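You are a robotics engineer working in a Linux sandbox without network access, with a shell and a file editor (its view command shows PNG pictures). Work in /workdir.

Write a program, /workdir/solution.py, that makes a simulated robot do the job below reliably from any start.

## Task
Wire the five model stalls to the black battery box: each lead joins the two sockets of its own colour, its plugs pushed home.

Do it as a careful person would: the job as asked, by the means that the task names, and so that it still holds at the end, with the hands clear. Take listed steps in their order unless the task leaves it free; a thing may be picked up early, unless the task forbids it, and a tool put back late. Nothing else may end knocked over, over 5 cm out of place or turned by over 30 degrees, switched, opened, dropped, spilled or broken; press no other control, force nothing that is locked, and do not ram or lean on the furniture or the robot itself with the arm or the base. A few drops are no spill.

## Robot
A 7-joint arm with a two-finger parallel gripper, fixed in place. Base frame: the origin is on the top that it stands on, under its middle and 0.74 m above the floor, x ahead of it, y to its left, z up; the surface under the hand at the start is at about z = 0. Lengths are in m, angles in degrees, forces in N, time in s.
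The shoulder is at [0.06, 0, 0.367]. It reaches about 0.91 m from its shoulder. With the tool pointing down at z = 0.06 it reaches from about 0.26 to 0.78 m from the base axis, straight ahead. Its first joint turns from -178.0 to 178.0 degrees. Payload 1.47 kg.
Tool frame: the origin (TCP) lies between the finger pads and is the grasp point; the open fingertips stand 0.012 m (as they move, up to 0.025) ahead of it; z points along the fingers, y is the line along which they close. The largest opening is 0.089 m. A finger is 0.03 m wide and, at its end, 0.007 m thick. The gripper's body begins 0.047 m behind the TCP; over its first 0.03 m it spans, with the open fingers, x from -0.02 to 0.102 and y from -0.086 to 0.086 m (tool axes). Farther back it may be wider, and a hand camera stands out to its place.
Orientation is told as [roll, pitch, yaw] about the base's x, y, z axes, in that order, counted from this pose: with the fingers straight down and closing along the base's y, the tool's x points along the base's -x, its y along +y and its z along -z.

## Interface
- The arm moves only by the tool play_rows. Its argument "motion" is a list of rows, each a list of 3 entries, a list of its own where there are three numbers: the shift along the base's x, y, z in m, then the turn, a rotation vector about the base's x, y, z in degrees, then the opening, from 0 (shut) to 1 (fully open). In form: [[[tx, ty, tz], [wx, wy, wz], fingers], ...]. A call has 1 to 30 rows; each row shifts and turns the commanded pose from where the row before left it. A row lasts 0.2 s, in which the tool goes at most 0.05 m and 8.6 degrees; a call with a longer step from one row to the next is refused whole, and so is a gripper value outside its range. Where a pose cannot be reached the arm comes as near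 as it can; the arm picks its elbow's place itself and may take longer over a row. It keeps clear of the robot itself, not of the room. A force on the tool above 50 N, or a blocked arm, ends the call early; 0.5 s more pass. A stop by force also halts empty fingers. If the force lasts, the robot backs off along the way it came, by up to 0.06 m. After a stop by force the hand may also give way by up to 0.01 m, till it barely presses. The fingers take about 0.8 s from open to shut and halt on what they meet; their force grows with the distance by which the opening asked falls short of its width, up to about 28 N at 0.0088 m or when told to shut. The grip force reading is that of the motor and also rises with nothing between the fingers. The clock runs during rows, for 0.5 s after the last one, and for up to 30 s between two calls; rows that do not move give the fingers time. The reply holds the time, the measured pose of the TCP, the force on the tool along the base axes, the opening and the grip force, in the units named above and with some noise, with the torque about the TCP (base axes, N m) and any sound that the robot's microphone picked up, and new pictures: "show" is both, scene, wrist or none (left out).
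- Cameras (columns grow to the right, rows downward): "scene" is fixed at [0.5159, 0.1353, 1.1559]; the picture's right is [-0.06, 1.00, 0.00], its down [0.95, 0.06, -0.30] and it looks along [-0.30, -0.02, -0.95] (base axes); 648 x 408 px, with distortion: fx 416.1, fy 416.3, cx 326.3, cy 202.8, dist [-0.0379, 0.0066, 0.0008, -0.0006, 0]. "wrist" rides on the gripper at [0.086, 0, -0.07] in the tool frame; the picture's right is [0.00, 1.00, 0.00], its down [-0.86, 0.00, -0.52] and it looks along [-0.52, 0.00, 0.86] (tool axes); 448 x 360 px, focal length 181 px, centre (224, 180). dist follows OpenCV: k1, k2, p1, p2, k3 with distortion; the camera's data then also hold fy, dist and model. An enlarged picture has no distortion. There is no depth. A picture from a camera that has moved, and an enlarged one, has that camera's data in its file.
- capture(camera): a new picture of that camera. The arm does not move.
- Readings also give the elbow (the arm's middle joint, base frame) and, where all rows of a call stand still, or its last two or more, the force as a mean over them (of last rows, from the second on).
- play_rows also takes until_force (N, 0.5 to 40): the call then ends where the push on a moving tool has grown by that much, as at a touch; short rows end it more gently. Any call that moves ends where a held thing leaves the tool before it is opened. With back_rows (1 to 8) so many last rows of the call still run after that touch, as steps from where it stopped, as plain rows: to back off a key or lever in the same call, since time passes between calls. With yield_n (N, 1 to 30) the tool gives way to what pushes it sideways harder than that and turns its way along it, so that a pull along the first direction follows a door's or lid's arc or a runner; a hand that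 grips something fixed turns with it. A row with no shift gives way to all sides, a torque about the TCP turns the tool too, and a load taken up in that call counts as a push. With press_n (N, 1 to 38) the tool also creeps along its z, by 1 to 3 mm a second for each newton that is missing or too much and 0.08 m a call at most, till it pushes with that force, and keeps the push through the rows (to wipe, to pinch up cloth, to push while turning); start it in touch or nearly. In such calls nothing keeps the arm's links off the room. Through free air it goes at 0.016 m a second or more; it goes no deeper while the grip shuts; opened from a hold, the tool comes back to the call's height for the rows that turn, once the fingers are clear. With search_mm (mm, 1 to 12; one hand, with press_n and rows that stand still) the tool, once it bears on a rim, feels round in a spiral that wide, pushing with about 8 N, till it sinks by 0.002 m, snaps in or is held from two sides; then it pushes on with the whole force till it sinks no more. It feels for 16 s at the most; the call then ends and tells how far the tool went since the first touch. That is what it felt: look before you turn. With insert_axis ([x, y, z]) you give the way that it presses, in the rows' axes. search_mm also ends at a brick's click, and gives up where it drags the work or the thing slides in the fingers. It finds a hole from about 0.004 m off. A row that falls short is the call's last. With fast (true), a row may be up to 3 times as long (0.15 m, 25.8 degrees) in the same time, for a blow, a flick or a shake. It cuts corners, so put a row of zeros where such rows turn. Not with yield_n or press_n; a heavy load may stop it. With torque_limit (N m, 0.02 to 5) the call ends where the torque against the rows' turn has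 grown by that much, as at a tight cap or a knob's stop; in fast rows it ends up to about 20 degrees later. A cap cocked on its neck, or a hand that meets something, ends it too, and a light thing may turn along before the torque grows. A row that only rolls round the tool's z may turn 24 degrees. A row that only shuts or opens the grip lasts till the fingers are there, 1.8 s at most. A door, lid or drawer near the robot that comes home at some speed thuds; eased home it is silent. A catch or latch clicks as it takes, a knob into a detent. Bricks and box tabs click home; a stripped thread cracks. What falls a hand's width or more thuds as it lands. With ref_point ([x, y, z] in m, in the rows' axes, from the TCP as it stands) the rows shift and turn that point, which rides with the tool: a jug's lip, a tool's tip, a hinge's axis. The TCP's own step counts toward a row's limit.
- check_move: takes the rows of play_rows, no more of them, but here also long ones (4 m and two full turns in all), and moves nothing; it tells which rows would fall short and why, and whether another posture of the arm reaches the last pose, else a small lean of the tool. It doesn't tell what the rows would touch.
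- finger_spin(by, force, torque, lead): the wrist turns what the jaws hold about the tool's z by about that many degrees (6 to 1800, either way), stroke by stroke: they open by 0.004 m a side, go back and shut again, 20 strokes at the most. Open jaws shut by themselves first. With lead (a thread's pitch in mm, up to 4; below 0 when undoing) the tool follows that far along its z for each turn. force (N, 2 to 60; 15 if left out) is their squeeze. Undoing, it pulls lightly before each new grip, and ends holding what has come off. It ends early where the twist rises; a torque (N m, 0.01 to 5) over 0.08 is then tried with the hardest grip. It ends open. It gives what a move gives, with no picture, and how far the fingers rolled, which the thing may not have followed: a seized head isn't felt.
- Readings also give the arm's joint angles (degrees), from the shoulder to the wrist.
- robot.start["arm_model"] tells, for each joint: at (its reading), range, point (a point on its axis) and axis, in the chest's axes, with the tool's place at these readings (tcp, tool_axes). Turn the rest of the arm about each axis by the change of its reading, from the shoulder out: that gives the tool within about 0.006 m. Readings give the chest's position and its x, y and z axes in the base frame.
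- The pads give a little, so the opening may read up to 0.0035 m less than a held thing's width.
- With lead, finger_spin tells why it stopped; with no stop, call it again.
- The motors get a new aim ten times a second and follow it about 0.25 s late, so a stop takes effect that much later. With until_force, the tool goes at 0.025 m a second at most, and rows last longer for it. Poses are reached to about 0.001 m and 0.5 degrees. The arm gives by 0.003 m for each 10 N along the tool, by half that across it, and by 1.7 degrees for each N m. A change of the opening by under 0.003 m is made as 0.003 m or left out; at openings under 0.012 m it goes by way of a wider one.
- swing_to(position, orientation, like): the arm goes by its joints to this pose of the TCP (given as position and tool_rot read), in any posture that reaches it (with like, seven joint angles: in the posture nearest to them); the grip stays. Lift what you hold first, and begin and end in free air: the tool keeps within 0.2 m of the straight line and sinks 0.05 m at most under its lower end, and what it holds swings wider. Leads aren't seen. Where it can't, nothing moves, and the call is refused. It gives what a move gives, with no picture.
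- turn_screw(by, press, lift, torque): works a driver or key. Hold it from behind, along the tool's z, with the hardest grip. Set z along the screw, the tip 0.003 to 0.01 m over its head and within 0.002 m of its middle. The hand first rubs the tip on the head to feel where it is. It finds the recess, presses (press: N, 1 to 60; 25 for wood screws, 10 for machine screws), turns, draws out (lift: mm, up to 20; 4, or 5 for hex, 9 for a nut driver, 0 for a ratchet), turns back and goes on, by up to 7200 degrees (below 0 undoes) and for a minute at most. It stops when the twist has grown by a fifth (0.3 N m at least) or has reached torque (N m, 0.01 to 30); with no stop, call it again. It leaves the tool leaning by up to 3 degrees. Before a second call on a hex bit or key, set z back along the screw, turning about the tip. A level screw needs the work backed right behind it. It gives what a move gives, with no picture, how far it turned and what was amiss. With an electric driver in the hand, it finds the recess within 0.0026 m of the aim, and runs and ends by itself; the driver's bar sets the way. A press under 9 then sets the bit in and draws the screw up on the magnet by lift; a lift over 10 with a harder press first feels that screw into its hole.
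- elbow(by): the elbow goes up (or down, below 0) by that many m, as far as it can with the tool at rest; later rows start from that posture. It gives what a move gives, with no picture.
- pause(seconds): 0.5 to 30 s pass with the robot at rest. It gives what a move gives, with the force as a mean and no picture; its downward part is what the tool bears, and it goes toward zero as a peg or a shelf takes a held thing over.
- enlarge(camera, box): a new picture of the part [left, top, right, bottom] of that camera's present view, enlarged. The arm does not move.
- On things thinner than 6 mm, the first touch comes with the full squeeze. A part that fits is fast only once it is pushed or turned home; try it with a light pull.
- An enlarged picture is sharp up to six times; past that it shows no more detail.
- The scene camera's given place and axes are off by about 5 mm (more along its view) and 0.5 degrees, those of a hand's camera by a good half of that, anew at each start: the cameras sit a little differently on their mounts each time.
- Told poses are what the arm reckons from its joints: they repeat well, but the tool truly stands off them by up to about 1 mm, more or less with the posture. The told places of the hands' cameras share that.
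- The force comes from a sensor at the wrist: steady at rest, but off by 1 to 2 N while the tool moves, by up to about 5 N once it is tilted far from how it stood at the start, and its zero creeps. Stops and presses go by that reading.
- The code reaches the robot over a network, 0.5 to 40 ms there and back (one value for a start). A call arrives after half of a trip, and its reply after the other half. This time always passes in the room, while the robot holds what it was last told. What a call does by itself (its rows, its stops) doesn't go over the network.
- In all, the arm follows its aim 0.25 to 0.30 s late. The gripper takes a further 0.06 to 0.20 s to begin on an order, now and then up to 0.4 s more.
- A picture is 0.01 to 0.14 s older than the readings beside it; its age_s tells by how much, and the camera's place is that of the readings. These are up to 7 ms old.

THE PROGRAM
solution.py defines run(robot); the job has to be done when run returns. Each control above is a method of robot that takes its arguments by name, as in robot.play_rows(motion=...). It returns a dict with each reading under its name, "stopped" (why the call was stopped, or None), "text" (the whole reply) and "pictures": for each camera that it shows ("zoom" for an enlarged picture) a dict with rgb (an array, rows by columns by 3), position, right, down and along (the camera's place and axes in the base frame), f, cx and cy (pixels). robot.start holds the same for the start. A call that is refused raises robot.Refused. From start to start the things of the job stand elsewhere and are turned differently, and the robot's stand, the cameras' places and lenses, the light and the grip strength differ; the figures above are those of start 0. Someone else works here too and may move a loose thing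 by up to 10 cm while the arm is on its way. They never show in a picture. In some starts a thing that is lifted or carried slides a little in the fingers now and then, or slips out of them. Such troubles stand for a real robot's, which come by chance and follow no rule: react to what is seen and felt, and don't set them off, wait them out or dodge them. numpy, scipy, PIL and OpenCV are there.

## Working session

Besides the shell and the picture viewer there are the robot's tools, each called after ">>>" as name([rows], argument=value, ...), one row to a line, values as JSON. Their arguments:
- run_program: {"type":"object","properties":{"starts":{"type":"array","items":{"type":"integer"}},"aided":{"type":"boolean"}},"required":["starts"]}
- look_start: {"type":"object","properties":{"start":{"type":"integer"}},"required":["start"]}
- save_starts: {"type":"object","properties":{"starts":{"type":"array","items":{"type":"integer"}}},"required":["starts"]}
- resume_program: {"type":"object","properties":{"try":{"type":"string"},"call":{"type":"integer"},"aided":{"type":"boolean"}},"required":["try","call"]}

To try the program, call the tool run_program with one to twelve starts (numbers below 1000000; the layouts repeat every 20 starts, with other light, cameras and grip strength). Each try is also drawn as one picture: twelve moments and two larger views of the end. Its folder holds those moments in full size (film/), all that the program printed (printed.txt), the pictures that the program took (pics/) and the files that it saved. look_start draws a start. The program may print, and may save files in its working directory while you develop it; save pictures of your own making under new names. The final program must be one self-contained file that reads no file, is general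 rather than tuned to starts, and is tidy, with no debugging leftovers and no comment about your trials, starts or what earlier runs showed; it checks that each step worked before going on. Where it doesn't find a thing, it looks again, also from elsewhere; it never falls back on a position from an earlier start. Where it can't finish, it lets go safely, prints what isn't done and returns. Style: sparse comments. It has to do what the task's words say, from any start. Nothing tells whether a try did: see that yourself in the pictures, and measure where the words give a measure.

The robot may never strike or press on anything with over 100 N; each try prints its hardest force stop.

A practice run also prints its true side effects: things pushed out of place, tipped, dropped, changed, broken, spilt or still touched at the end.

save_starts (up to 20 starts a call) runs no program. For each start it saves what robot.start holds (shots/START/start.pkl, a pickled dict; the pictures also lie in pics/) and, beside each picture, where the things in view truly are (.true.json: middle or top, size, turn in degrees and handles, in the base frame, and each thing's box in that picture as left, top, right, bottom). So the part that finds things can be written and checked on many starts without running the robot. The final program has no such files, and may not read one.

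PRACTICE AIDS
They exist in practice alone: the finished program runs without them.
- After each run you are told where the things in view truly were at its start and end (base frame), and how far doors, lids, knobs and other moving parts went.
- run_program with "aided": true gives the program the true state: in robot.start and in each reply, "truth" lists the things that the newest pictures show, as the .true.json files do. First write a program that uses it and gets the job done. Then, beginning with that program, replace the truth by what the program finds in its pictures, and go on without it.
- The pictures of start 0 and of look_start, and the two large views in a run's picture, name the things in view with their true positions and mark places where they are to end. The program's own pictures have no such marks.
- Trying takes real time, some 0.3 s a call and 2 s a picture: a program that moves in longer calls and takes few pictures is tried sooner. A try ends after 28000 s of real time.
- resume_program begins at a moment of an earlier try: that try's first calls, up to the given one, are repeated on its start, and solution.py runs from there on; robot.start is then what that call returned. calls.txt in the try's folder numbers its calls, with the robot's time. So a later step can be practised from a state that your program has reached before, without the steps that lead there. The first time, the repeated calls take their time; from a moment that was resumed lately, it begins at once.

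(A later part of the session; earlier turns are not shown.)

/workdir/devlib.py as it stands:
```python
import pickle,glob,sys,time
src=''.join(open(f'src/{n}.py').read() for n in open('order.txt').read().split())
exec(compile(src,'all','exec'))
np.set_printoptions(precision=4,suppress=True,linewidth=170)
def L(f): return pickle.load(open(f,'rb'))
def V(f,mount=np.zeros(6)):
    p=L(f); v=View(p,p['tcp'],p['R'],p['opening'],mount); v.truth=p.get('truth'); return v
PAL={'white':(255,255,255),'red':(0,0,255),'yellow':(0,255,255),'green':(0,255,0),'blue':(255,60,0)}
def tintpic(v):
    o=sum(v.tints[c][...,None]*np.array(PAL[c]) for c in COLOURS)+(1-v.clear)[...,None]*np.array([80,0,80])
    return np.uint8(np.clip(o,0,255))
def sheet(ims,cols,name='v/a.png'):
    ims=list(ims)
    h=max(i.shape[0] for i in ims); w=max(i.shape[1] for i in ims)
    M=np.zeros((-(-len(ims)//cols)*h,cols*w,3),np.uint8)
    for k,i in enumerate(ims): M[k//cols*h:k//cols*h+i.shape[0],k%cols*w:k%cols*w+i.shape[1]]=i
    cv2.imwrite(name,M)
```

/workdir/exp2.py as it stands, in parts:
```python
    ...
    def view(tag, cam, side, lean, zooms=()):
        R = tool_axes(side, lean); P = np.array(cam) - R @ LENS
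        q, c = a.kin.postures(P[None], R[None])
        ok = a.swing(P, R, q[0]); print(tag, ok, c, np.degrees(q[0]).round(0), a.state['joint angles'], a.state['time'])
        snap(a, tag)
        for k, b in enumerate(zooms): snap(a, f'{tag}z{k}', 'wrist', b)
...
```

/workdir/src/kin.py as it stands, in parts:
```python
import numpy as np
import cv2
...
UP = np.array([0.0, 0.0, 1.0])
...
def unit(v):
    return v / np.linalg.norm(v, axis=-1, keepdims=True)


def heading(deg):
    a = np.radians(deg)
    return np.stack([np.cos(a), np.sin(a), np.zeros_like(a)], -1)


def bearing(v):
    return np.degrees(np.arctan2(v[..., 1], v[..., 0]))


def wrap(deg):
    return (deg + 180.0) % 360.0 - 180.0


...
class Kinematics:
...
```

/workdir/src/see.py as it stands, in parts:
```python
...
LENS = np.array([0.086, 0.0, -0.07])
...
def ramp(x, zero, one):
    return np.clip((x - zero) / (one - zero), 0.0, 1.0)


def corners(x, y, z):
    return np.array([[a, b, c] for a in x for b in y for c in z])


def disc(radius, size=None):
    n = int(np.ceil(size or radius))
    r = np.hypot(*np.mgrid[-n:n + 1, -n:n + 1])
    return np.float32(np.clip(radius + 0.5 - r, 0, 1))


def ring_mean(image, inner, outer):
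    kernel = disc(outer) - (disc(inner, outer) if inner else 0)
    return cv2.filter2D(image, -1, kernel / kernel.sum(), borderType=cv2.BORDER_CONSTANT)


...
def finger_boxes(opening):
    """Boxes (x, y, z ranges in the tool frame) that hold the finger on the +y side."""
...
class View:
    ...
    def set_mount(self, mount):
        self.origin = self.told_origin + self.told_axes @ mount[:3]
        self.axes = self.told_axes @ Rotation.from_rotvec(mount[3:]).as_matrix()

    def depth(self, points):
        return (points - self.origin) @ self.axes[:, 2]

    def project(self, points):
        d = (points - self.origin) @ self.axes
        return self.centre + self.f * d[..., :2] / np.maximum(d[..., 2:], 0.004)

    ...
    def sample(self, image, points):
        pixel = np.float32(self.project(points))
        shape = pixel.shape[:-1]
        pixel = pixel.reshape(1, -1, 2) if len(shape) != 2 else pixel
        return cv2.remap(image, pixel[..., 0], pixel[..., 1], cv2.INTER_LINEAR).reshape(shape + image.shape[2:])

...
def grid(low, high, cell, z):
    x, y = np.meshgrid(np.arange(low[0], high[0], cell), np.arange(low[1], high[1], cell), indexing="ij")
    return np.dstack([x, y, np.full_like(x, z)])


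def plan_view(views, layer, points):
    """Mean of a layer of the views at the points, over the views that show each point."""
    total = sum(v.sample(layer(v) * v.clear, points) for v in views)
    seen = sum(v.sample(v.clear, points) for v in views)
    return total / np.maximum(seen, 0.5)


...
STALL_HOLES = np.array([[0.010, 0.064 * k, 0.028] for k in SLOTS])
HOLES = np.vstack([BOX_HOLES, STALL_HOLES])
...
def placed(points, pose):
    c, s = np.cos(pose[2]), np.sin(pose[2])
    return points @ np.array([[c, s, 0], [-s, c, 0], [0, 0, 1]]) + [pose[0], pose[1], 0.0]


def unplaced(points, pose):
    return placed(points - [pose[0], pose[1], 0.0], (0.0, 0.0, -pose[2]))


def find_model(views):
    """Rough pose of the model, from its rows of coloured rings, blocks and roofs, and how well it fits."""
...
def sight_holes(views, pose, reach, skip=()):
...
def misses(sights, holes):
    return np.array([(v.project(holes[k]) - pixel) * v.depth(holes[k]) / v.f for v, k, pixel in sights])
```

View /workdir/v/a.png

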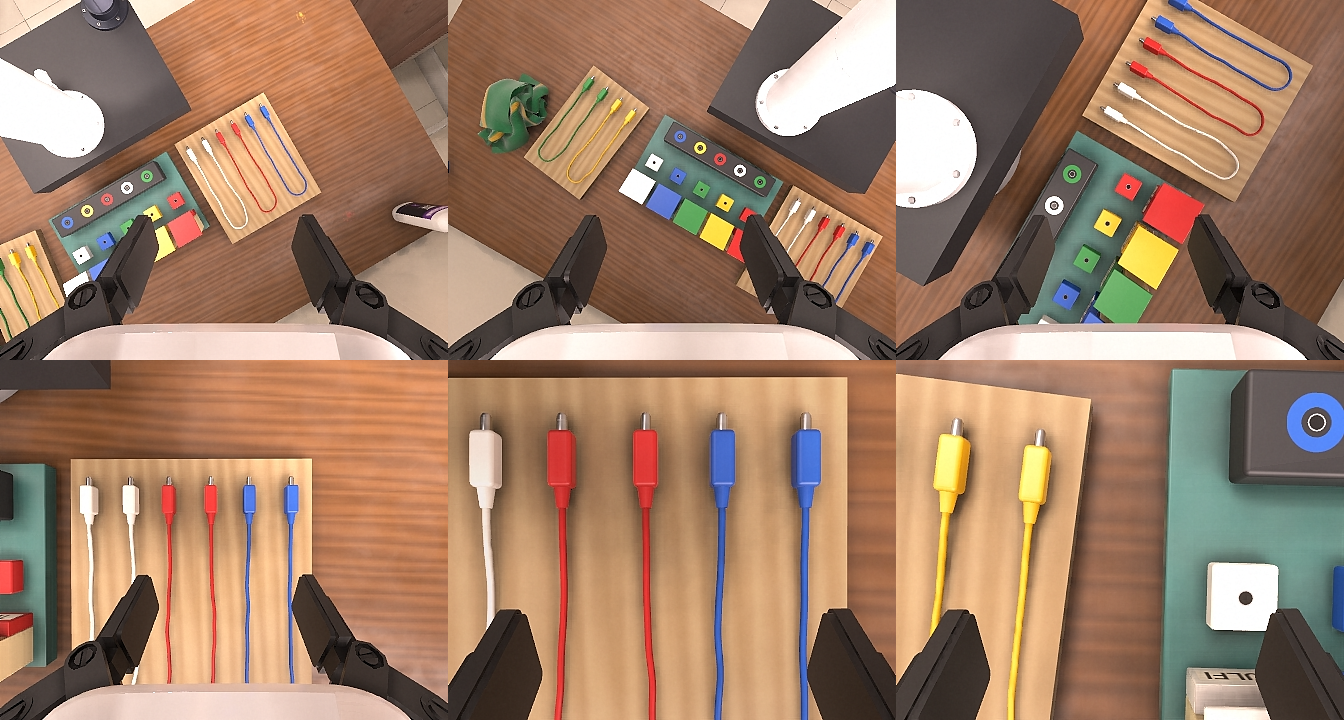

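View /workdir/start0/pics/000_scene.png

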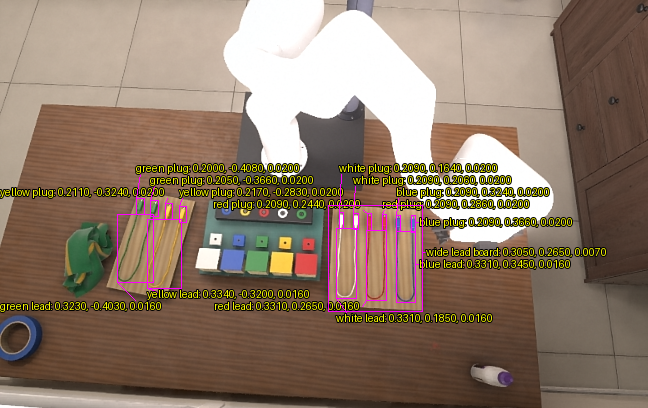

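```bash
cd /workdir && python3 -c "
from devlib import *
ims=[]
for f in 's1 s2 s3 s4 p0g1z p0i1 p0i1z p0i3z p0i5 p1i0 p1i5 p3i0'.split():
    ims.append(cv2.resize(L(f'runs/006_start0/{f}.pkl')['rgb'][...,::-1],(448,360)))
sheet(ims,4)
import json
for s in range(20):
    T=json.load(open(f'shots/{s}/pics/000_scene.true.json'))
    T=T if isinstance(T,list) else T.get('things',T)
    if s==0: print(set(t['name'] for t in T))
"; cat runs/006_start0/printed.txt | cut -c1-330 | grep -v travel | head -40
```

```text
{'red lead', 'yellow plug', 'white plug', 'blue plug', 'white lead', 'green lead', 'red plug', 'blue lead', 'yellow lead', 'green plug', 'wide lead board'}
[{'name': 'white plug', 'centre': [0.209, 0.206, 0.02], 'size': [0.012, 0.012, 0.048], 'yaw': -90.0, 'tilt': 90, 'foot_top_z': [0.014, 0.026]}, {'name': 'white plug', 'centre': [0.209, 0.164, 0.02], 'size': [0.012, 0.012, 0.048], 'yaw': -90.0, 'tilt': 90, 'foot_top_z': [0.014, 0.026]}]
touch [0.0006 0.0002 0.    ]
grip 0.012
touch [ 0.0012 -0.0003 -0.0014] time: 32.9 | position: [0.2257, 0.0017, 0.0809] | tool_rot: [0.1, -30.1, 179.7] | ft_force: [0.8, 0.2, -2.1] | moment: [0.04, 0.08, -0.03] | opening: 0.012 | finger_force: 27.8 | stopped in row 6: the force on the tool changed by as much as was asked; the commanded pose now lies on the row's line,
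press [ 0.0024  0.0002 -0.0094] time: 36.6 | position: [0.2269, 0.0022, 0.0729] | tool_rot: [0.2, -32.0, 179.9] | ft_force: [-0.2, 0.2, 0.4] | mean force: [0.8, 0.17, 9.72] | moment: [0.0, -0.05, 0.0] | opening: 0.012 | finger_force: 28.0 | the tool went since the first touch: [0.001, 0.0003, -0.0063] | heard: snap | stopped in 
open [ 0.0025  0.0003 -0.0091] time: 37.8 | position: [0.227, 0.0023, 0.0732] | tool_rot: [0.3, -32.2, 179.9] | ft_force: [-0.4, 0.3, 0.7] | mean force: [-0.3, 0.21, 0.42] | moment: [-0.02, -0.05, -0.02] | opening: 0.026 | finger_force: 0.1
[{'name': 'white plug', 'centre': [0.286, 0.178, 0.02], 'size': [0.012, 0.012, 0.048], 'yaw': -119.0, 'tilt': 89, 'foot_top_z': [0.014, 0.027]}, {'name': 'white plug', 'centre': [0.206, 0.002, 0.057], 'size': [0.012, 0.012, 0.048], 'yaw': 91.0, 'tilt': 3, 'foot_top_z': [0.033, 0.081]}]
touch [-0.0008  0.0007  0.0213]
grip 0.0
touch [ 0.0015 -0.0001  0.0009] time: 64.4 | position: [0.2963, -0.1612, 0.0692] | tool_rot: [0.0, -29.4, -119.8] | ft_force: [-0.3, -0.8, -0.3] | moment: [0.09, -0.04, -0.02] | opening: 0.0 | finger_force: 0.1 | stops so far: 2, the hardest at 70 N | stopped in row 4: the force on the tool passed its limit at 50 N (the readings
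press [0.0012 0.0001 0.0001] time: 65.4 | position: [0.296, -0.161, 0.0684] | tool_rot: [0.0, -28.9, -119.5] | ft_force: [-0.1, -0.9, -0.3] | mean force: [-1.91, -0.33, 3.98] | moment: [0.07, -0.02, -0.03] | opening: 0.0 | finger_force: 0.1 | stops so far: 3, the hardest at 70 N | stopped in row 3: the force on the tool passed i
open [-0.0034  0.0018 -0.0006] time: 66.6 | position: [0.2914, -0.1593, 0.0677] | tool_rot: [-0.3, -29.1, -119.4] | ft_force: [-7.4, 2.2, 2.9] | mean force: [-4.6, 1.23, 1.63] | moment: [0.08, -0.11, 0.01] | opening: 0.0243 | finger_force: 0.1 | stops so far: 3, the hardest at 70 N
[{'name': 'red plug', 'centre': [0.209, 0.286, 0.02], 'size': [0.012, 0.012, 0.048], 'yaw': -90.0, 'tilt': 90, 'foot_top_z': [0.014, 0.026]}, {'name': 'red plug', 'centre': [0.209, 0.244, 0.02], 'size': [0.012, 0.012, 0.048], 'yaw': -90.0, 'tilt': 90, 'foot_top_z': [0.014, 0.026]}]
touch [-0.0007 -0.0001  0.0002]
grip 0.012
touch [ 0.      0.0009 -0.0012] time: 100.7 | position: [0.2948, 0.0958, 0.0671] | tool_rot: [0.4, -29.7, -120.0] | ft_force: [-1.4, -0.6, 0.2] | moment: [0.04, -0.15, 0.03] | opening: 0.012 | finger_force: 28.2 | stops so far: 3, the hardest at 70 N | stopped in row 7: the force on the tool changed by as much as was asked; the 
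press [-0.005   0.0004 -0.0081] time: 112.4 | position: [0.2898, 0.0953, 0.0602] | tool_rot: [4.3, -29.3, -121.2] | ft_force: [-0.4, 0.0, 0.8] | mean force: [-0.67, -0.05, 9.4] | moment: [0.06, -0.02, 0.01] | opening: 0.012 | finger_force: 28.0 | the tool went since the first touch: [-0.0052, -0.0003, -0.0058] | stops so far: 3,
open [-0.0089  0.0018 -0.0078] time: 113.6 | position: [0.2859, 0.0967, 0.0605] | tool_rot: [4.2, -29.3, -120.9] | ft_force: [-7.2, 2.9, 3.3] | mean force: [-4.86, 1.48, 2.63] | moment: [0.04, -0.2, 0.07] | opening: 0.0243 | finger_force: 0.1 | stops so far: 3, the hardest at 70 N
[{'name': 'red plug', 'centre': [0.198, 0.293, 0.02], 'size': [0.012, 0.012, 0.048], 'yaw': 38.0, 'tilt': 90, 'foot_top_z': [0.014, 0.026]}, {'name': 'red plug', 'centre': [0.282, 0.078, 0.045], 'size': [0.012, 0.012, 0.048], 'yaw': 151.0, 'tilt': 3, 'foot_top_z': [0.02, 0.069]}]
touch [-0.0002  0.0008  0.0041]
grip 0.012
touch [0.     0.     0.0029] time: 136.7 | position: [0.2245, -0.05, 0.0852] | tool_rot: [-0.3, -30.4, -179.6] | ft_force: [0.1, -0.2, 2.2] | moment: [0.02, 0.19, -0.02] | opening: 0.012 | finger_force: 28.3 | stops so far: 3, the hardest at 70 N | stopped in row 5: the force on the tool changed by as much as was asked; the comm
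press [-0.0015  0.0005 -0.0002] time: 153.9 | position: [0.223, -0.0495, 0.0821] | tool_rot: [0.1, -30.4, -178.6] | ft_force: [-0.2, -0.3, 4.6] | mean force: [1.29, -1.0, 6.82] | moment: [0.01, 0.3, -0.04] | opening: 0.012 | finger_force: 28.3 | the tool went since the first touch: [-0.0018, 0.0008, -0.0025] | stops so far: 3, t
open [-0.0014  0.0003 -0.0003] time: 155.5 | position: [0.2231, -0.0497, 0.082] | tool_rot: [0.1, -30.4, -178.6] | ft_force: [0.2, -0.2, -0.8] | mean force: [0.35, -0.56, -0.77] | moment: [0.01, 0.09, -0.03] | opening: 0.026 | finger_force: 0.0 | stops so far: 3, the hardest at 70 N
[{'name': 'red plug', 'centre': [0.257, -0.064, 0.037], 'size': [0.012, 0.012, 0.048], 'yaw': 116.0, 'tilt': 76, 'foot_top_z': [0.024, 0.05]}, {'name': 'red plug', 'centre': [0.283, 0.078, 0.045], 'size': [0.012, 0.012, 0.048], 'yaw': 151.0, 'tilt': 1, 'foot_top_z': [0.021, 0.069]}, {'name': 'white plug', 'centre': [0.294, 0.183
```

View /workdir/v/a.png

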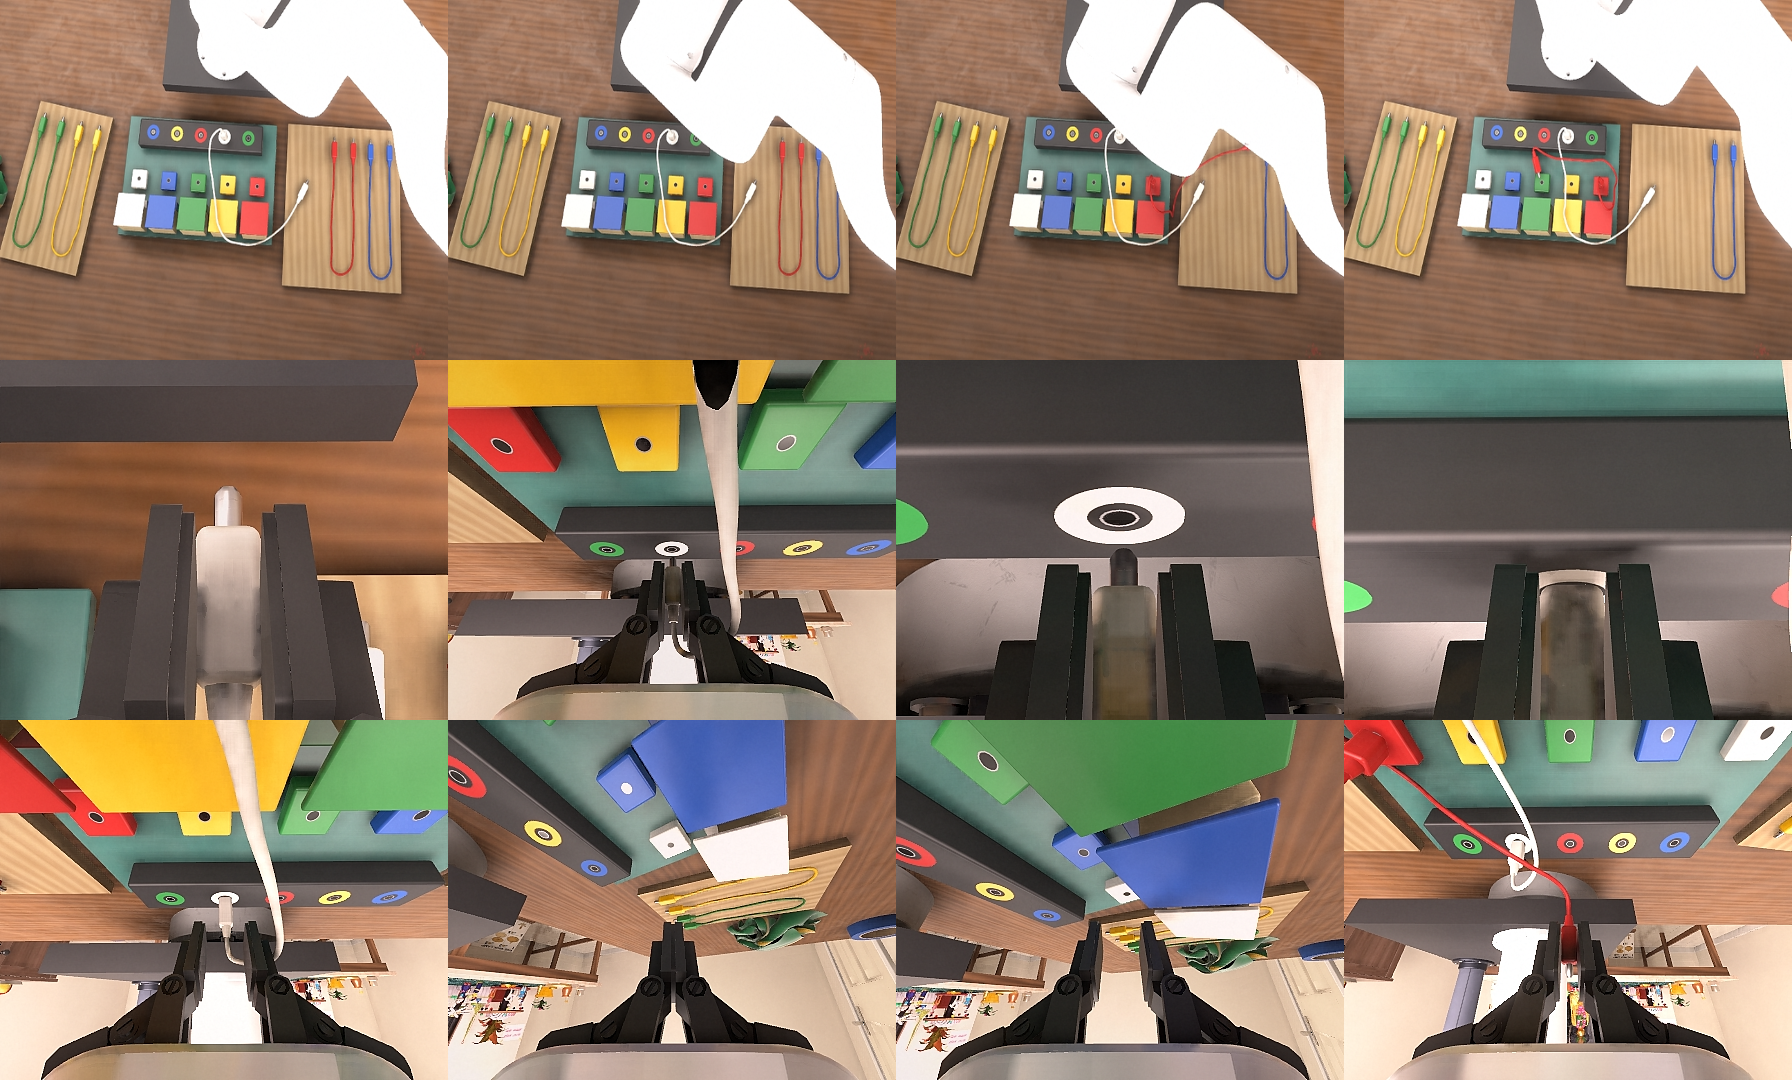

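```bash
cd /workdir
cat > src/plug.py <<'EOF'


# A plug in its own frame: the origin in the middle of its body, x toward the pin.
TIP, TAIL = 0.023, 0.025
BODY = np.vstack([corners((-a, a), (-b, b), (-c, c)) for a, b, c in
                  ((0.013, 0.0048, 0.0048), (0.0118, 0.006, 0.0048), (0.0118, 0.0048, 0.006))])
RELIEF = np.array([[x, r * np.cos(a), r * np.sin(a)] for x, r in ((-0.012, 0.0036), (-0.029, 0.002))
                   for a in np.radians(np.arange(0, 360, 45))])


def plug_frame(axis):
    across = unit(np.cross(UP, axis) + [1e-9, 0, 0])
    return np.array([axis, across, np.cross(axis, across)])


def outside(pixels, shape):
    """How far each pixel lies outside the convex hull of the shape's pixels."""
    hull = cv2.convexHull(np.float32(shape), returnPoints=False)[:, 0]
    first, second = shape[hull], shape[np.roll(hull, -1)]
    normals = unit((second - first)[:, ::-1] * [1, -1])
    return (pixels @ normals.T - (normals * first).sum(1)).max(1)


class Patch:
    """Samples of one colour in a view, round the place where a plug is sought."""

    def __init__(self, view, tint, usable, place, span=0.036, n=56):
        self.view = view
        self.scale = view.f / view.depth(place)
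        steps = np.linspace(-span, span, n) * self.scale
        pixels = np.float32(np.dstack(np.meshgrid(steps, steps)) + view.project(place))
        smooth = cv2.GaussianBlur(tint, (0, 0), max(0.3, 0.35 * (steps[1] - steps[0])))
        keep = cv2.remap(usable, pixels[..., 0], pixels[..., 1], cv2.INTER_LINEAR) > 0.9
        self.tint = cv2.remap(smooth, pixels[..., 0], pixels[..., 1], cv2.INTER_LINEAR)[keep]
        self.pixels = pixels[keep].astype(float)

    def gap(self, centre, frame):
        return np.minimum(*[outside(self.pixels, self.view.project(centre + part @ frame))
                            for part in (BODY, RELIEF)]) / self.scale

    def misfit(self, centre, frame, blur):
        return ramp(self.gap(centre, frame), blur, -blur) - self.tint

    def match(self, centre, frame):
        """The colour's share inside the outline, less its share just round it."""
        gap = self.gap(centre, frame)
        inner, rim = self.tint[gap < -0.0006], self.tint[(gap > 0.0012) & (gap < 0.007)]
        return inner.mean() - rim.mean() if len(inner) > 50 and len(rim) > 80 else 0.0


def fit_plug(patches, centre, axis, slack=(0.02, 0.02, 0.02, 1.0, 0.3), blurs=(0.003, 0.0012)):
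    """The pose near the given one whose outline fits the patches: centre, axis and match."""
    slack, frame = np.array(slack), plug_frame(axis)

    def pose(x):
        return centre + x[:3], plug_frame(unit(axis + x[3:] @ frame[1:]))

    def residual(x, blur):
        return np.concatenate([p.misfit(*pose(x), blur) for p in patches] + [2 * x / slack])

    x = np.zeros(5)
    for blur in blurs:
        x = least_squares(residual, x, args=(blur,), x_scale=[1, 1, 1, 60, 60], max_nfev=14, ftol=1e-4).x
    centre, frame = pose(x)
    return Plug(centre, frame[0], float(np.mean([p.match(centre, frame) for p in patches])))


def plug_spots(views, tints, around, reach):
    """Places where all the views show a lump of the colour as thick as a plug."""
    cell, levels = 0.002, np.arange(0.006, 0.1, 0.005)
    answers = []
    for z in levels:
        points = grid(around[:2] - reach, around[:2] + reach, cell, z)
        tint = np.min([v.sample(t, points) for v, t in zip(views, tints)], 0)
        answers.append(ring_mean(tint, 0, 2.2) + 0.5 * ring_mean(tint, 2.2, 5.5)
                       - 1.5 * ring_mean(tint, 8.5, 11.5) - z)
    best = np.max(answers, 0)
    peaks = np.argwhere((best == cv2.dilate(best, np.ones((11, 11)))) & (best > 0.7))
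    peaks = sorted(peaks, key=lambda p: -best[p[0], p[1]])[:6]
    return [np.array([*points[i, j, :2], levels[np.argmax([a[i, j] for a in answers])]]) for i, j in peaks]


def find_plugs(views, colour, usable, around, reach):
    """The loose plugs of a colour; `usable` masks out what else has that colour in each view."""
    tints = [v.tints[colour] * u for v, u in zip(views, usable)]
    plugs = []
    for spot in plug_spots(views, tints, around, reach):
        patches = [Patch(v, t, u, spot) for v, t, u in zip(views, tints, usable)]
        axes = heading(np.arange(0.0, 360.0, 20.0))
        axis = min(axes, key=lambda a: sum(np.sum(p.misfit(spot, plug_frame(a), 0.003) ** 2) for p in patches))
        first = fit_plug(patches, spot, axis)
        plug = max(first, fit_plug(patches, first.centre, -first.axis), key=lambda p: p.match)
        if plug.match > 0.55 and all(np.linalg.norm(plug.centre - p.centre) > 0.011 for p in plugs):
            plugs.append(plug)
    return plugs
EOF
sed -i 's/^import numpy as np/from collections import namedtuple\n\nimport numpy as np/' src/kin.py
sed -i 's/^TIP, TAIL = 0.023, 0.025/Plug = namedtuple("Plug", "centre axis match")\nTIP, TAIL = 0.023, 0.025/' src/plug.py
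echo "kin arm see plug" > order.txt
cat > t3.py <<'EOF'
from devlib import *
for s in [0,1,4,12,19,27]:
    r=f'runs/007_start{s}/'
    pose,sc=find_model([V(r+'a.pkl'),V(r+'b.pkl')])
    vs=[V(r+n+'.pkl') for n in 'a b c d cz0 dz0 e f fz0'.split()]
    si=sight_holes(vs,pose,0.012)
    def res(y):
        for v in vs: v.set_mount(y[:6])
        return np.concatenate([misses(si,placed(HOLES,y[6:])).ravel()/0.0005, y[:3]/0.003, y[3:6]/0.005])
    y=least_squares(res,np.r_[np.zeros(6),pose],loss='soft_l1',x_scale=0.001).x
    T=V(r+'a.pkl').truth or []
    for names,cols,around in (('a c',('white','red','blue'),[0.25,0.3,0]),('a fz0',('white','red','blue'),[0.25,0.3,0]),('b d',('yellow','green'),[0.25,-0.3,0])):
        views=[V(r+n+'.pkl',y[:6]) for n in names.split()]
        for c in cols:
            t=time.time(); P=find_plugs(views,c,[v.clear for v in views],np.array(around),0.25)
            out=[]
            for p in P:
                tt=[x for x in T+(views[0].truth or []) if x['name']==c+' plug']
                if not tt: out.append(f'{p.centre.round(3)} {p.match:.2f}'); continue
                x=min(tt,key=lambda x:np.linalg.norm(p.centre-x['centre']))
                out.append(f"{((p.centre-x['centre'])*1000).round(1)} {wrap(bearing(p.axis)-x['yaw']+90):.0f} {np.degrees(p.axis[2]):.0f} m{p.match:.2f}")
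            print(s,names,c,f'{time.time()-t:.1f}s',' | '.join(out))
EOF
python3 t3.py
```

```text
0 a c white 1.1s [-0.2 -0.3  3.5] -0 2 m0.90 | [-0.1 -0.5  3.7] -1 1 m0.87
0 a c red 2.1s [-0.9 -0.7  0.8] -2 -3 m0.87 | [-0.8 -0.5  1. ] -0 -0 m0.87
0 a c blue 0.9s [-0.8 -0.4  0.8] -3 -4 m0.85 | [-0.9 -0.9  2. ] -6 -4 m0.86 | [ 14.6 -19.2  63.5] 165 21 m0.72
0 a fz0 white 0.5s [-0.7 -0.8  0.1] 1 -0 m0.84
0 a fz0 red 0.9s [-1.8 -0.3 -3.1] -0 -3 m0.90 | [-1.3 -0.4 -1.8] 1 -2 m0.90
0 a fz0 blue 0.7s [-2.9  2.9 -8. ] -2 -5 m0.89 | [-2.3  1.1 -5.9] -1 -6 m0.89
0 b d yellow 1.2s [-1.3 -0.   0.2] 3 -2 m0.92
0 b d green 1.4s 
1 a c white 1.9s [-0.   0.2  1.4] -1 0 m0.87 | [-0.2  0.4  1. ] -1 -1 m0.87 | [ 11.7 -15.4  61.3] 0 6 m0.80
1 a c red 2.3s 
1 a c blue 1.2s 
1 a fz0 white 0.8s [ 1.  -1.5  5.7] -1 -2 m0.88 | [ 0.6 -0.5  5.3] -0 -0 m0.89
1 a fz0 red 1.0s [-1.8  4.  -8.1] -3 -6 m0.85
1 a fz0 blue 0.3s 
1 b d yellow 0.9s [ 216.6 -220.9   14.2] -29 15 m0.84 | [0.2 1.6 2.6] -0 1 m0.87 | [0.6 0.6 1. ] 1 -1 m0.89
1 b d green 1.6s [ 254.4 -142.1   -9.5] -33 19 m0.63 | [-1.   0.2 -0.6] 2 -3 m0.91 | [-0.8  0.1 -0.2] 2 -3 m0.92
4 a c white 1.8s [ 0.   1.1 -1.2] -2 -2 m0.85 | [ 0.2  0.6 -0.5] -1 -1 m0.87
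4 a c red 2.3s [ 0.3  1.  -1.9] -6 -5 m0.82
4 a c blue 0.3s 
4 a fz0 white 0.7s [0.6 0.4 1.9] -0 1 m0.91 | [ 1.3 -0.2  4.3] -0 3 m0.91
4 a fz0 red 0.8s [-2.2  4.  -9.5] -4 -8 m0.85 | [-2.   2.2 -8.7] -2 -4 m0.84
4 a fz0 blue 0.3s 
4 b d yellow 1.0s [ 0.8 -0.5 -0.6] -2 4 m0.92 | [ 0.6 -0.7 -0.3] -2 5 m0.91 | [33.1 11.7 70.5] -169 24 m0.74
4 b d green 1.4s [ 0.3 -1.1 -2.1] 1 -0 m0.90 | [ 266.  -119.6  -12.2] -29 10 m0.58 | [155.7 -75.7 -15.4] 157 7 m0.65
12 a c white 1.6s [-0.6  0.2  0.8] -0 2 m0.84
12 a c red 2.1s [  89.3 -186.    29.1] 178 15 m0.57
12 a c blue 0.9s 
12 a fz0 white 0.7s [ 1.5 -0.6  4.3] 0 2 m0.90 | [-1.9  2.4 -6.1] -3 0 m0.88
12 a fz0 red 1.2s [ -9.8  12.6 -28.1] -7 -16 m0.86
12 a fz0 blue 0.3s 
12 b d yellow 1.2s [ 0.1 -0.1  0.6] 2 -5 m0.89 | [-0.4  0.7  0.5] 0 -2 m0.90 | [ 197.7 -199.7   16.5] -31 16 m0.75 | [24.9  1.8 75.8] 6 -21 m0.70
12 b d green 1.7s [-1.   0.1 -0.1] 6 -7 m0.86 | [-0.8 -0.4 -0.6] 7 -10 m0.86 | [ 240.6 -125.3  -13.9] -46 21 m0.62 | [22.2 13.1 63.5] 21 -26 m0.68
19 a c white 1.3s [0.8 0.6 3.2] 0 3 m0.88 | [0.6 0.8 2.7] 0 3 m0.91 | [27.6  8.9 77.6] 0 -6 m0.70
19 a c red 2.1s [-0.4  1.8 -1.9] -9 -13 m0.79 | [-0.4  1.6 -1.6] -7 -14 m0.80 | [23.7 -4.2 62.8] -19 -29 m0.62
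19 a c blue 0.5s [-0.7  2.3 -2. ] -9 -12 m0.82
19 a fz0 white 0.4s [2.  0.7 4.7] 1 6 m0.87
19 a fz0 red 0.6s [ 0.4  0.5 -2.5] -1 -18 m0.80 | [ 1.1  0.4 -1.1] 1 -11 m0.80
19 a fz0 blue 0.7s [ -4.    5.6 -14.6] -8 -18 m0.86 | [ 0.6  0.9 -1.1] -5 -21 m0.85
19 b d yellow 0.9s [ 0.2 -0.   0. ] 1 0 m0.91
19 b d green 1.4s 
27 a c white 2.1s [0.2 0.9 0.7] -3 -3 m0.78 | [0.8 1.2 0.5] -2 -2 m0.81 | [ 13.  -11.4  58.3] -6 -11 m0.65
27 a c red 2.3s [  81.8 -166.5   26.3] 170 16 m0.55
27 a c blue 0.5s 
27 a fz0 white 0.6s [0.3 0.6 0.7] -1 -2 m0.89 | [1.  0.6 2.1] -0 -0 m0.91
27 a fz0 red 1.2s [  73.  -157.9    0.1] -106 13 m0.62 | [ -2.9   4.9 -11.1] -4 -8 m0.83 | [-1.   3.6 -6.4] -11 -18 m0.84
27 a fz0 blue 0.3s 
27 b d yellow 0.9s [2.9 0.4 1.8] -0 1 m0.91 | [2.2 1.1 1.6] 0 0 m0.91 | [ 214.6 -206.3   14.8] -31 17 m0.77
27 b d green 1.8s [ 0.9 -0.7 -1.9] 4 -6 m0.86 | [ 1.  -0.7 -1.2] 5 -6 m0.86
```

```bash
cd /workdir && ls src && python3 -c "
from devlib import *
S=L('shots/0/start.pkl')
print(S.keys()); print(S['arm_model']['range']); print({k:(v if k!='rgb' else v.shape) for k,v in S['pictures']['scene'].items()})
k=Kinematics(S); print(k.points, k.axes, k.tcp)
ims=[L(f'shots/{s}/start.pkl')['pictures']['scene']['rgb'][::2,::2,::-1] for s in range(20)]
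sheet(ims,5)
"
```

```text
arm.py
dev.py
kin.py
plug.py
see.py
dict_keys(['stopped', 'text', 'time', 'position', 'tool_rot', 'ft_force', 'moment', 'opening', 'finger_force', 'joint angles', 'elbow', 'chest position', 'chest axes', 'pictures', 'arm_model'])
[[-175.0, 175.0], [-116.0, 118.0], [-175.0, 175.0], [-3.0, 181.0], [-175.0, 175.0], [-95.0, 178.0], [-175.0, 175.0]]
{'position': array([0.5159, 0.1353, 1.1559]), 'right': array([-0.063,  0.998,  0.   ]), 'down': array([ 0.9507,  0.06  , -0.3042]), 'along': array([-0.3036, -0.0192, -0.9526]), 'f': 416.1, 'cx': 326.3, 'cy': 202.8, 'fy': 416.3, 'dist': array([-0.0379,  0.0066,  0.0008, -0.0006,  0.    ]), 'model': 'radial', 'age_s': 0.091, 'rgb': (408, 648, 3)}
[[0.06   0.0001 0.3671]
 [0.06   0.0001 0.3671]
 [0.0689 0.0114 0.6598]
 [0.0966 0.056  0.6572]
 [0.2764 0.3458 0.5735]
 [0.2764 0.3458 0.5735]
 [0.3164 0.4104 0.4765]] [[ 0.      0.      1.    ]
 [-0.7882  0.6154  0.    ]
 [ 0.0302  0.0387  0.9988]
 [-0.849   0.5284  0.0052]
 [ 0.4707  0.7608 -0.4468]
 [-0.8503  0.5262  0.0002]
 [-0.0002  0.0001 -1.    ]] [0.3163 0.4104 0.3267]
```

View /workdir/v/a.png

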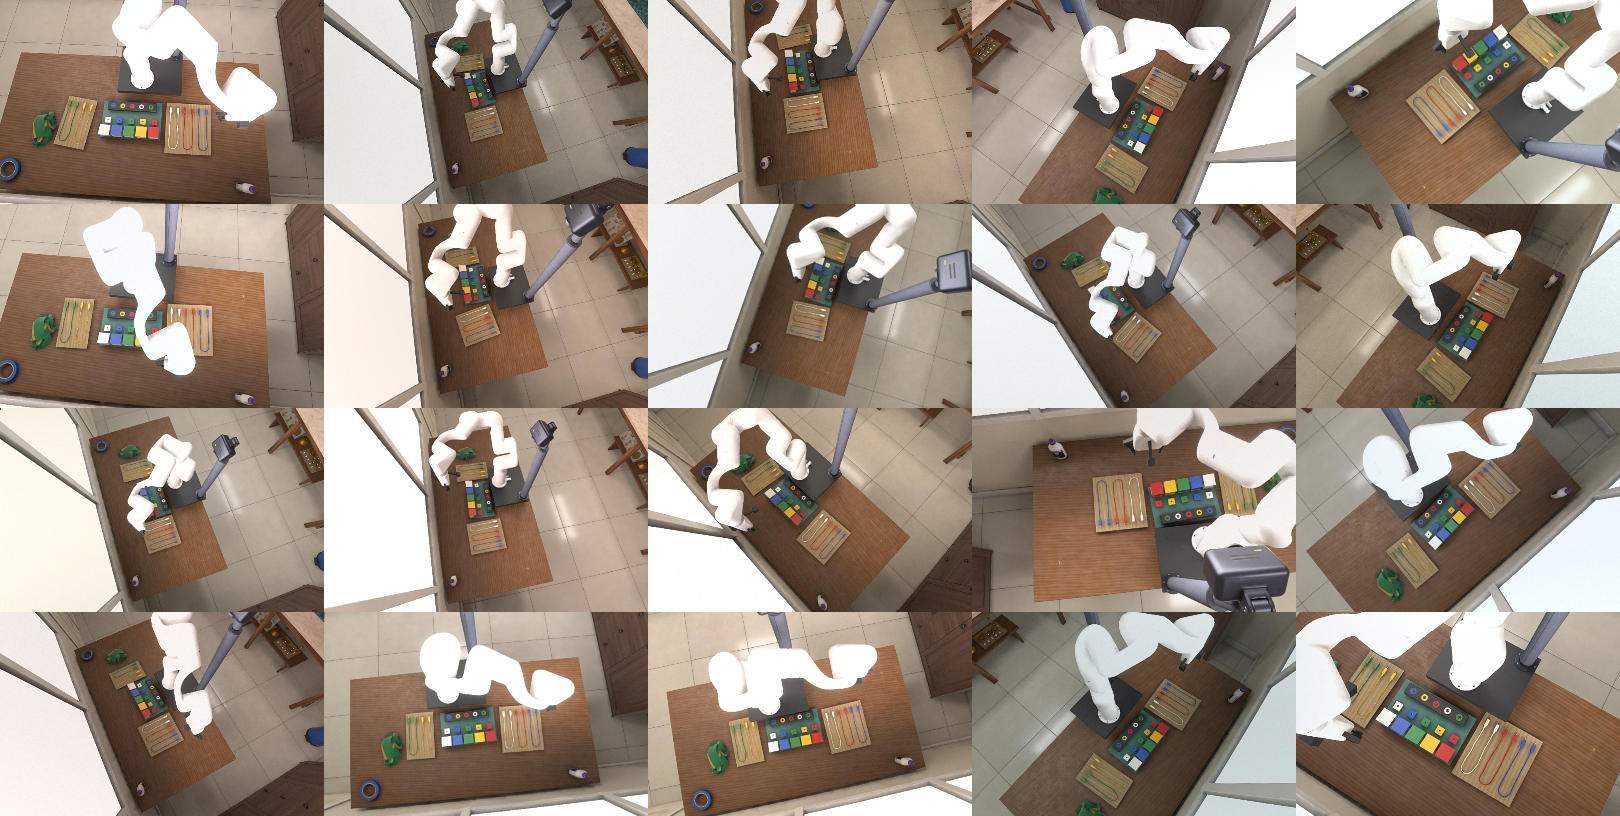

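```bash
cd /workdir && python3 - <<'EOF'
s=open('src/plug.py').read()
s=s.replace('''        if plug.match > 0.55 and all(np.linalg.norm(plug.centre - p.centre) > 0.011 for p in plugs):
            plugs.append(plug)
    return plugs
''','''        if plug.match > 0.55:
            plugs.append(plug)
    kept = []
    for plug in sorted(plugs, key=lambda p: p.centre[2] - p.match):
        if all(np.linalg.norm(v.project(plug.centre) - v.project(p.centre)) * v.depth(p.centre) / v.f > 0.009
               for p in kept for v in views):
            kept.append(plug)
    return kept
''')
open('src/plug.py','w').write(s)
EOF
cat > src/world.py <<'EOF'


BOARD = 0.014
STAND = [((-0.2, 0.133), (-0.14, 0.215), 0.10), ((-0.15, -0.05), (0.118, 0.218), 2.0),
         ((-0.01, 0.13), (-0.07, 0.07), 2.0)]
BASE = ((-0.105, 0.105), (-0.165, 0.165), 0.016)
PARTS = ([((-0.095, -0.045), (-0.135, 0.135), 0.042)]
         + [((x - 0.016, x + 0.016), (y - 0.016, y + 0.016), z) for x, y, z in STALL_HOLES]
         + [((x, 0.10), (-0.157, 0.157), 0.0712 + 0.215 * (x - 0.044)) for x in np.arange(0.044, 0.1, 0.01)])


def skin(box, step):
    """Points on the faces of a box."""
    ticks = [np.linspace(a, b, int(np.ceil((b - a) / step)) + 1) for a, b in box]
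    points = corners(*ticks)
    return points[(np.isclose(points, points[0]) | np.isclose(points, points[-1])).any(1)]


def hand_points(opening):
    """Points on the hand and the wrist, in the tool frame."""
    fingers = np.vstack([skin(box, 0.0055) for box in finger_boxes(opening)])
    lens_axes = np.array([[-0.86, 0, -0.52], [0, 1, 0], [-0.52, 0, 0.86]])
    camera = LENS + skin(((-0.0125, 0.0145), (-0.0125, 0.0125), (-0.031, -0.003)), 0.007) @ lens_axes
    stalk = np.linspace([0.09, 0, -0.095], [0.037, 0, -0.125], 8)
    rim = heading(np.arange(0.0, 360.0, 12.0))
    wrist = [r * rim + [0, 0, z] for r, z in ((0.048, -0.145), (0.05, -0.17), (0.052, -0.2), (0.08, -0.225),
                                               (0.09, -0.26), (0.08, -0.3))]
    return np.vstack([fingers, fingers * [1, -1, 1], camera, stalk, *wrist,
                      skin(((-0.023, 0.023), (-0.052, 0.052), (-0.077, -0.047)), 0.008),
                      skin(((-0.038, 0.038), (-0.052, 0.052), (-0.145, -0.077)), 0.011),
                      skin(((-0.056, -0.033), (-0.025, 0.025), (-0.125, -0.084)), 0.01)])


class Terrain:
    """Heights of what stands on the table: `hard` must not be touched, `soft` is better avoided."""

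    LOW, HIGH, CELL, TALL = np.array([-0.3, -0.9]), np.array([0.9, 0.9]), 0.002, 0.3

    def __init__(self, views, model_pose):
        step = 0.006
        points = grid(self.LOW, self.HIGH, step, BOARD)
        hue, sat, _ = cv2.split(cv2.cvtColor(plan_view(views, lambda v: np.float32(v.rgb) / 255, points),
                                             cv2.COLOR_RGB2HSV))
        near = np.linalg.norm(points[..., :2] - model_pose[:2], axis=2) < 0.5
        table_hue = np.percentile(hue[near & (sat > 0.3) & (hue > 5) & (hue < 45)], 30)
        boards = np.uint8((hue > table_hue + 5.5) & (hue < 62) & (sat > 0.22))
        self.boards = self.rectangles(boards, step)
        clutter = np.full(hue.shape, self.TALL, np.float32)
        bare = [self.wood(v, table_hue) for v in views]
        for z in np.arange(0.2, -0.001, -0.01):
            points[..., 2] = z
            clutter[np.max([v.sample(b, points) for v, b in zip(views, bare)], 0) > 0.7] = z
        local = np.abs(unplaced(points, model_pose))
        clutter[(local[..., 0] < 0.15) & (local[..., 1] < 0.21)] = 0
        clutter[(points[..., 0] < 0.16) & (np.abs(points[..., 1] - 0.0375) < 0.21)] = 0
        clutter = cv2.morphologyEx(clutter, cv2.MORPH_OPEN, np.ones((4, 4)))
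        shape = np.int32(np.round((self.HIGH - self.LOW) / self.CELL))
        self.clutter = cv2.resize(cv2.dilate(clutter, np.ones((3, 3))), tuple(shape[::-1]))
        self.build(model_pose, [], [])

    @staticmethod
    def wood(view, table_hue):
        hue, sat, val = cv2.split(cv2.cvtColor(np.float32(view.rgb) / 255, cv2.COLOR_RGB2HSV))
        return view.clear * ((hue > table_hue - 9) & (hue < table_hue + 19) & (sat > 0.28) & (val > 0.15))

    def rectangles(self, mask, step):
        mask = cv2.morphologyEx(mask, cv2.MORPH_CLOSE, np.ones((3, 3)))
        mask = cv2.morphologyEx(mask, cv2.MORPH_OPEN, np.ones((5, 5)))
        found = []
        for contour in cv2.findContours(mask, cv2.RETR_EXTERNAL, cv2.CHAIN_APPROX_NONE)[0]:
            middle, size, angle = cv2.minAreaRect(contour)
            if 0.1 < min(size) * step and max(size) * step < 0.4:
                found.append(self.LOW + step * cv2.boxPoints((middle, np.add(size, 1), angle))[:, ::-1])
        return found

    def raise_to(self, heights, outline, z):
        mask = np.zeros(heights.shape, np.uint8)
        cv2.fillConvexPoly(mask, cv2.convexHull(np.int32(16 * (outline[:, 1::-1] - self.LOW[::-1]) / self.CELL)),
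                           1, shift=4)
        np.maximum(heights, z, out=heights, where=mask > 0)

    def build(self, model_pose, seated, loose):
        """Draws the maps anew, with the sockets that hold a plug and the loose plugs."""
        self.ground = np.zeros_like(self.clutter)
        for board in self.boards:
            self.raise_to(self.ground, board, BOARD)
        self.raise_to(self.ground, placed(corners(*BASE[:2], [0]), model_pose), BASE[2])
        things = self.clutter.copy()
        for x, y, z in STAND:
            self.raise_to(things, corners(x, y, [0]), z)
        for x, y, z in PARTS:
            self.raise_to(things, placed(corners(x, y, [0]), model_pose), z)
        for plug in loose:
            body = plug.centre + BODY @ plug_frame(plug.axis)
            self.raise_to(things, body, body[:, 2].max())
        cords = np.zeros_like(things)
        square = corners((-1, 1), (-1, 1), [0])
        for hole in placed(HOLES[list(seated)], model_pose):
            self.raise_to(things, hole + 0.0075 * square, hole[2] + 0.039)
            self.raise_to(cords, hole + 0.02 * square, hole[2] + 0.08)
        self.hard = np.maximum(self.ground, things)
        wide = cv2.dilate(things, np.uint8(disc(3.5) > 0.5))
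        self.soft = np.maximum(cords, np.where(wide > 0, wide + 0.005, 0))

    def at(self, heights, points):
        index = np.int32((points[..., :2] - self.LOW) / self.CELL + 0.5)
        index = np.clip(index, 0, np.array(heights.shape) - 1)
        return heights[index[..., 0], index[..., 1]]

    def sink(self, cloud, place, turn):
        """How deep the hand would stand in the hard map, and how much of it in the soft one."""
        points = place + cloud @ turn.T
        return ((self.at(self.hard, points) - points[:, 2]).max(),
                np.clip(self.at(self.soft, points) - points[:, 2], 0, 0.02).sum())
EOF
echo "kin arm see plug world" > order.txt
python3 - <<'EOF'
s=open('/workdir/src/see.py').read()
s=s.replace('''    total = sum(v.sample(layer(v) * v.clear, points) for v in views)
    seen = sum(v.sample(v.clear, points) for v in views)
    return total / np.maximum(seen, 0.5)''','''    total = sum(v.sample((layer(v).T * v.clear.T).T, points) for v in views)
    seen = sum(v.sample(v.clear, points) for v in views)
    return (total.T / np.maximum(seen, 0.5).T).T''')
open('/workdir/src/see.py','w').write(s)
EOF
cat > t4.py <<'EOF'
from devlib import *
ims=[]
for s in [0,1,4,12,19,27]:
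    r=f'runs/007_start{s}/'
    vs=[V(r+'a.pkl'),V(r+'b.pkl')]
    pose,sc=find_model(vs)
    t=time.time(); T=Terrain(vs,pose); t1=time.time(); T.build(pose,[1,3,7],[]); print(t1-t,time.time()-t1,len(T.boards))
    im=cv2.applyColorMap(np.uint8(np.sqrt(np.clip(T.hard/0.3,0,1))*255),cv2.COLORMAP_JET)
    rgb=np.uint8(plan_view(vs,lambda v:np.float32(v.rgb),grid(T.LOW,T.HIGH,T.CELL,0.014)))[...,::-1]
    ims+= [cv2.resize(x[100:550,80:820],None,fx=.55,fy=.55) for x in (rgb,im)]
sheet(ims,4); print(len(hand_points(0.012)))
EOF
python3 t4.py
```

```text
0.11758232116699219 0.012855768203735352 5
0.07886075973510742 0.011849641799926758 2
0.08340954780578613 0.0127105712890625 3
0.07988524436950684 0.012863397598266602 5
0.08027958869934082 0.012721061706542969 2
0.08387398719787598 0.013133049011230469 5
2588
```

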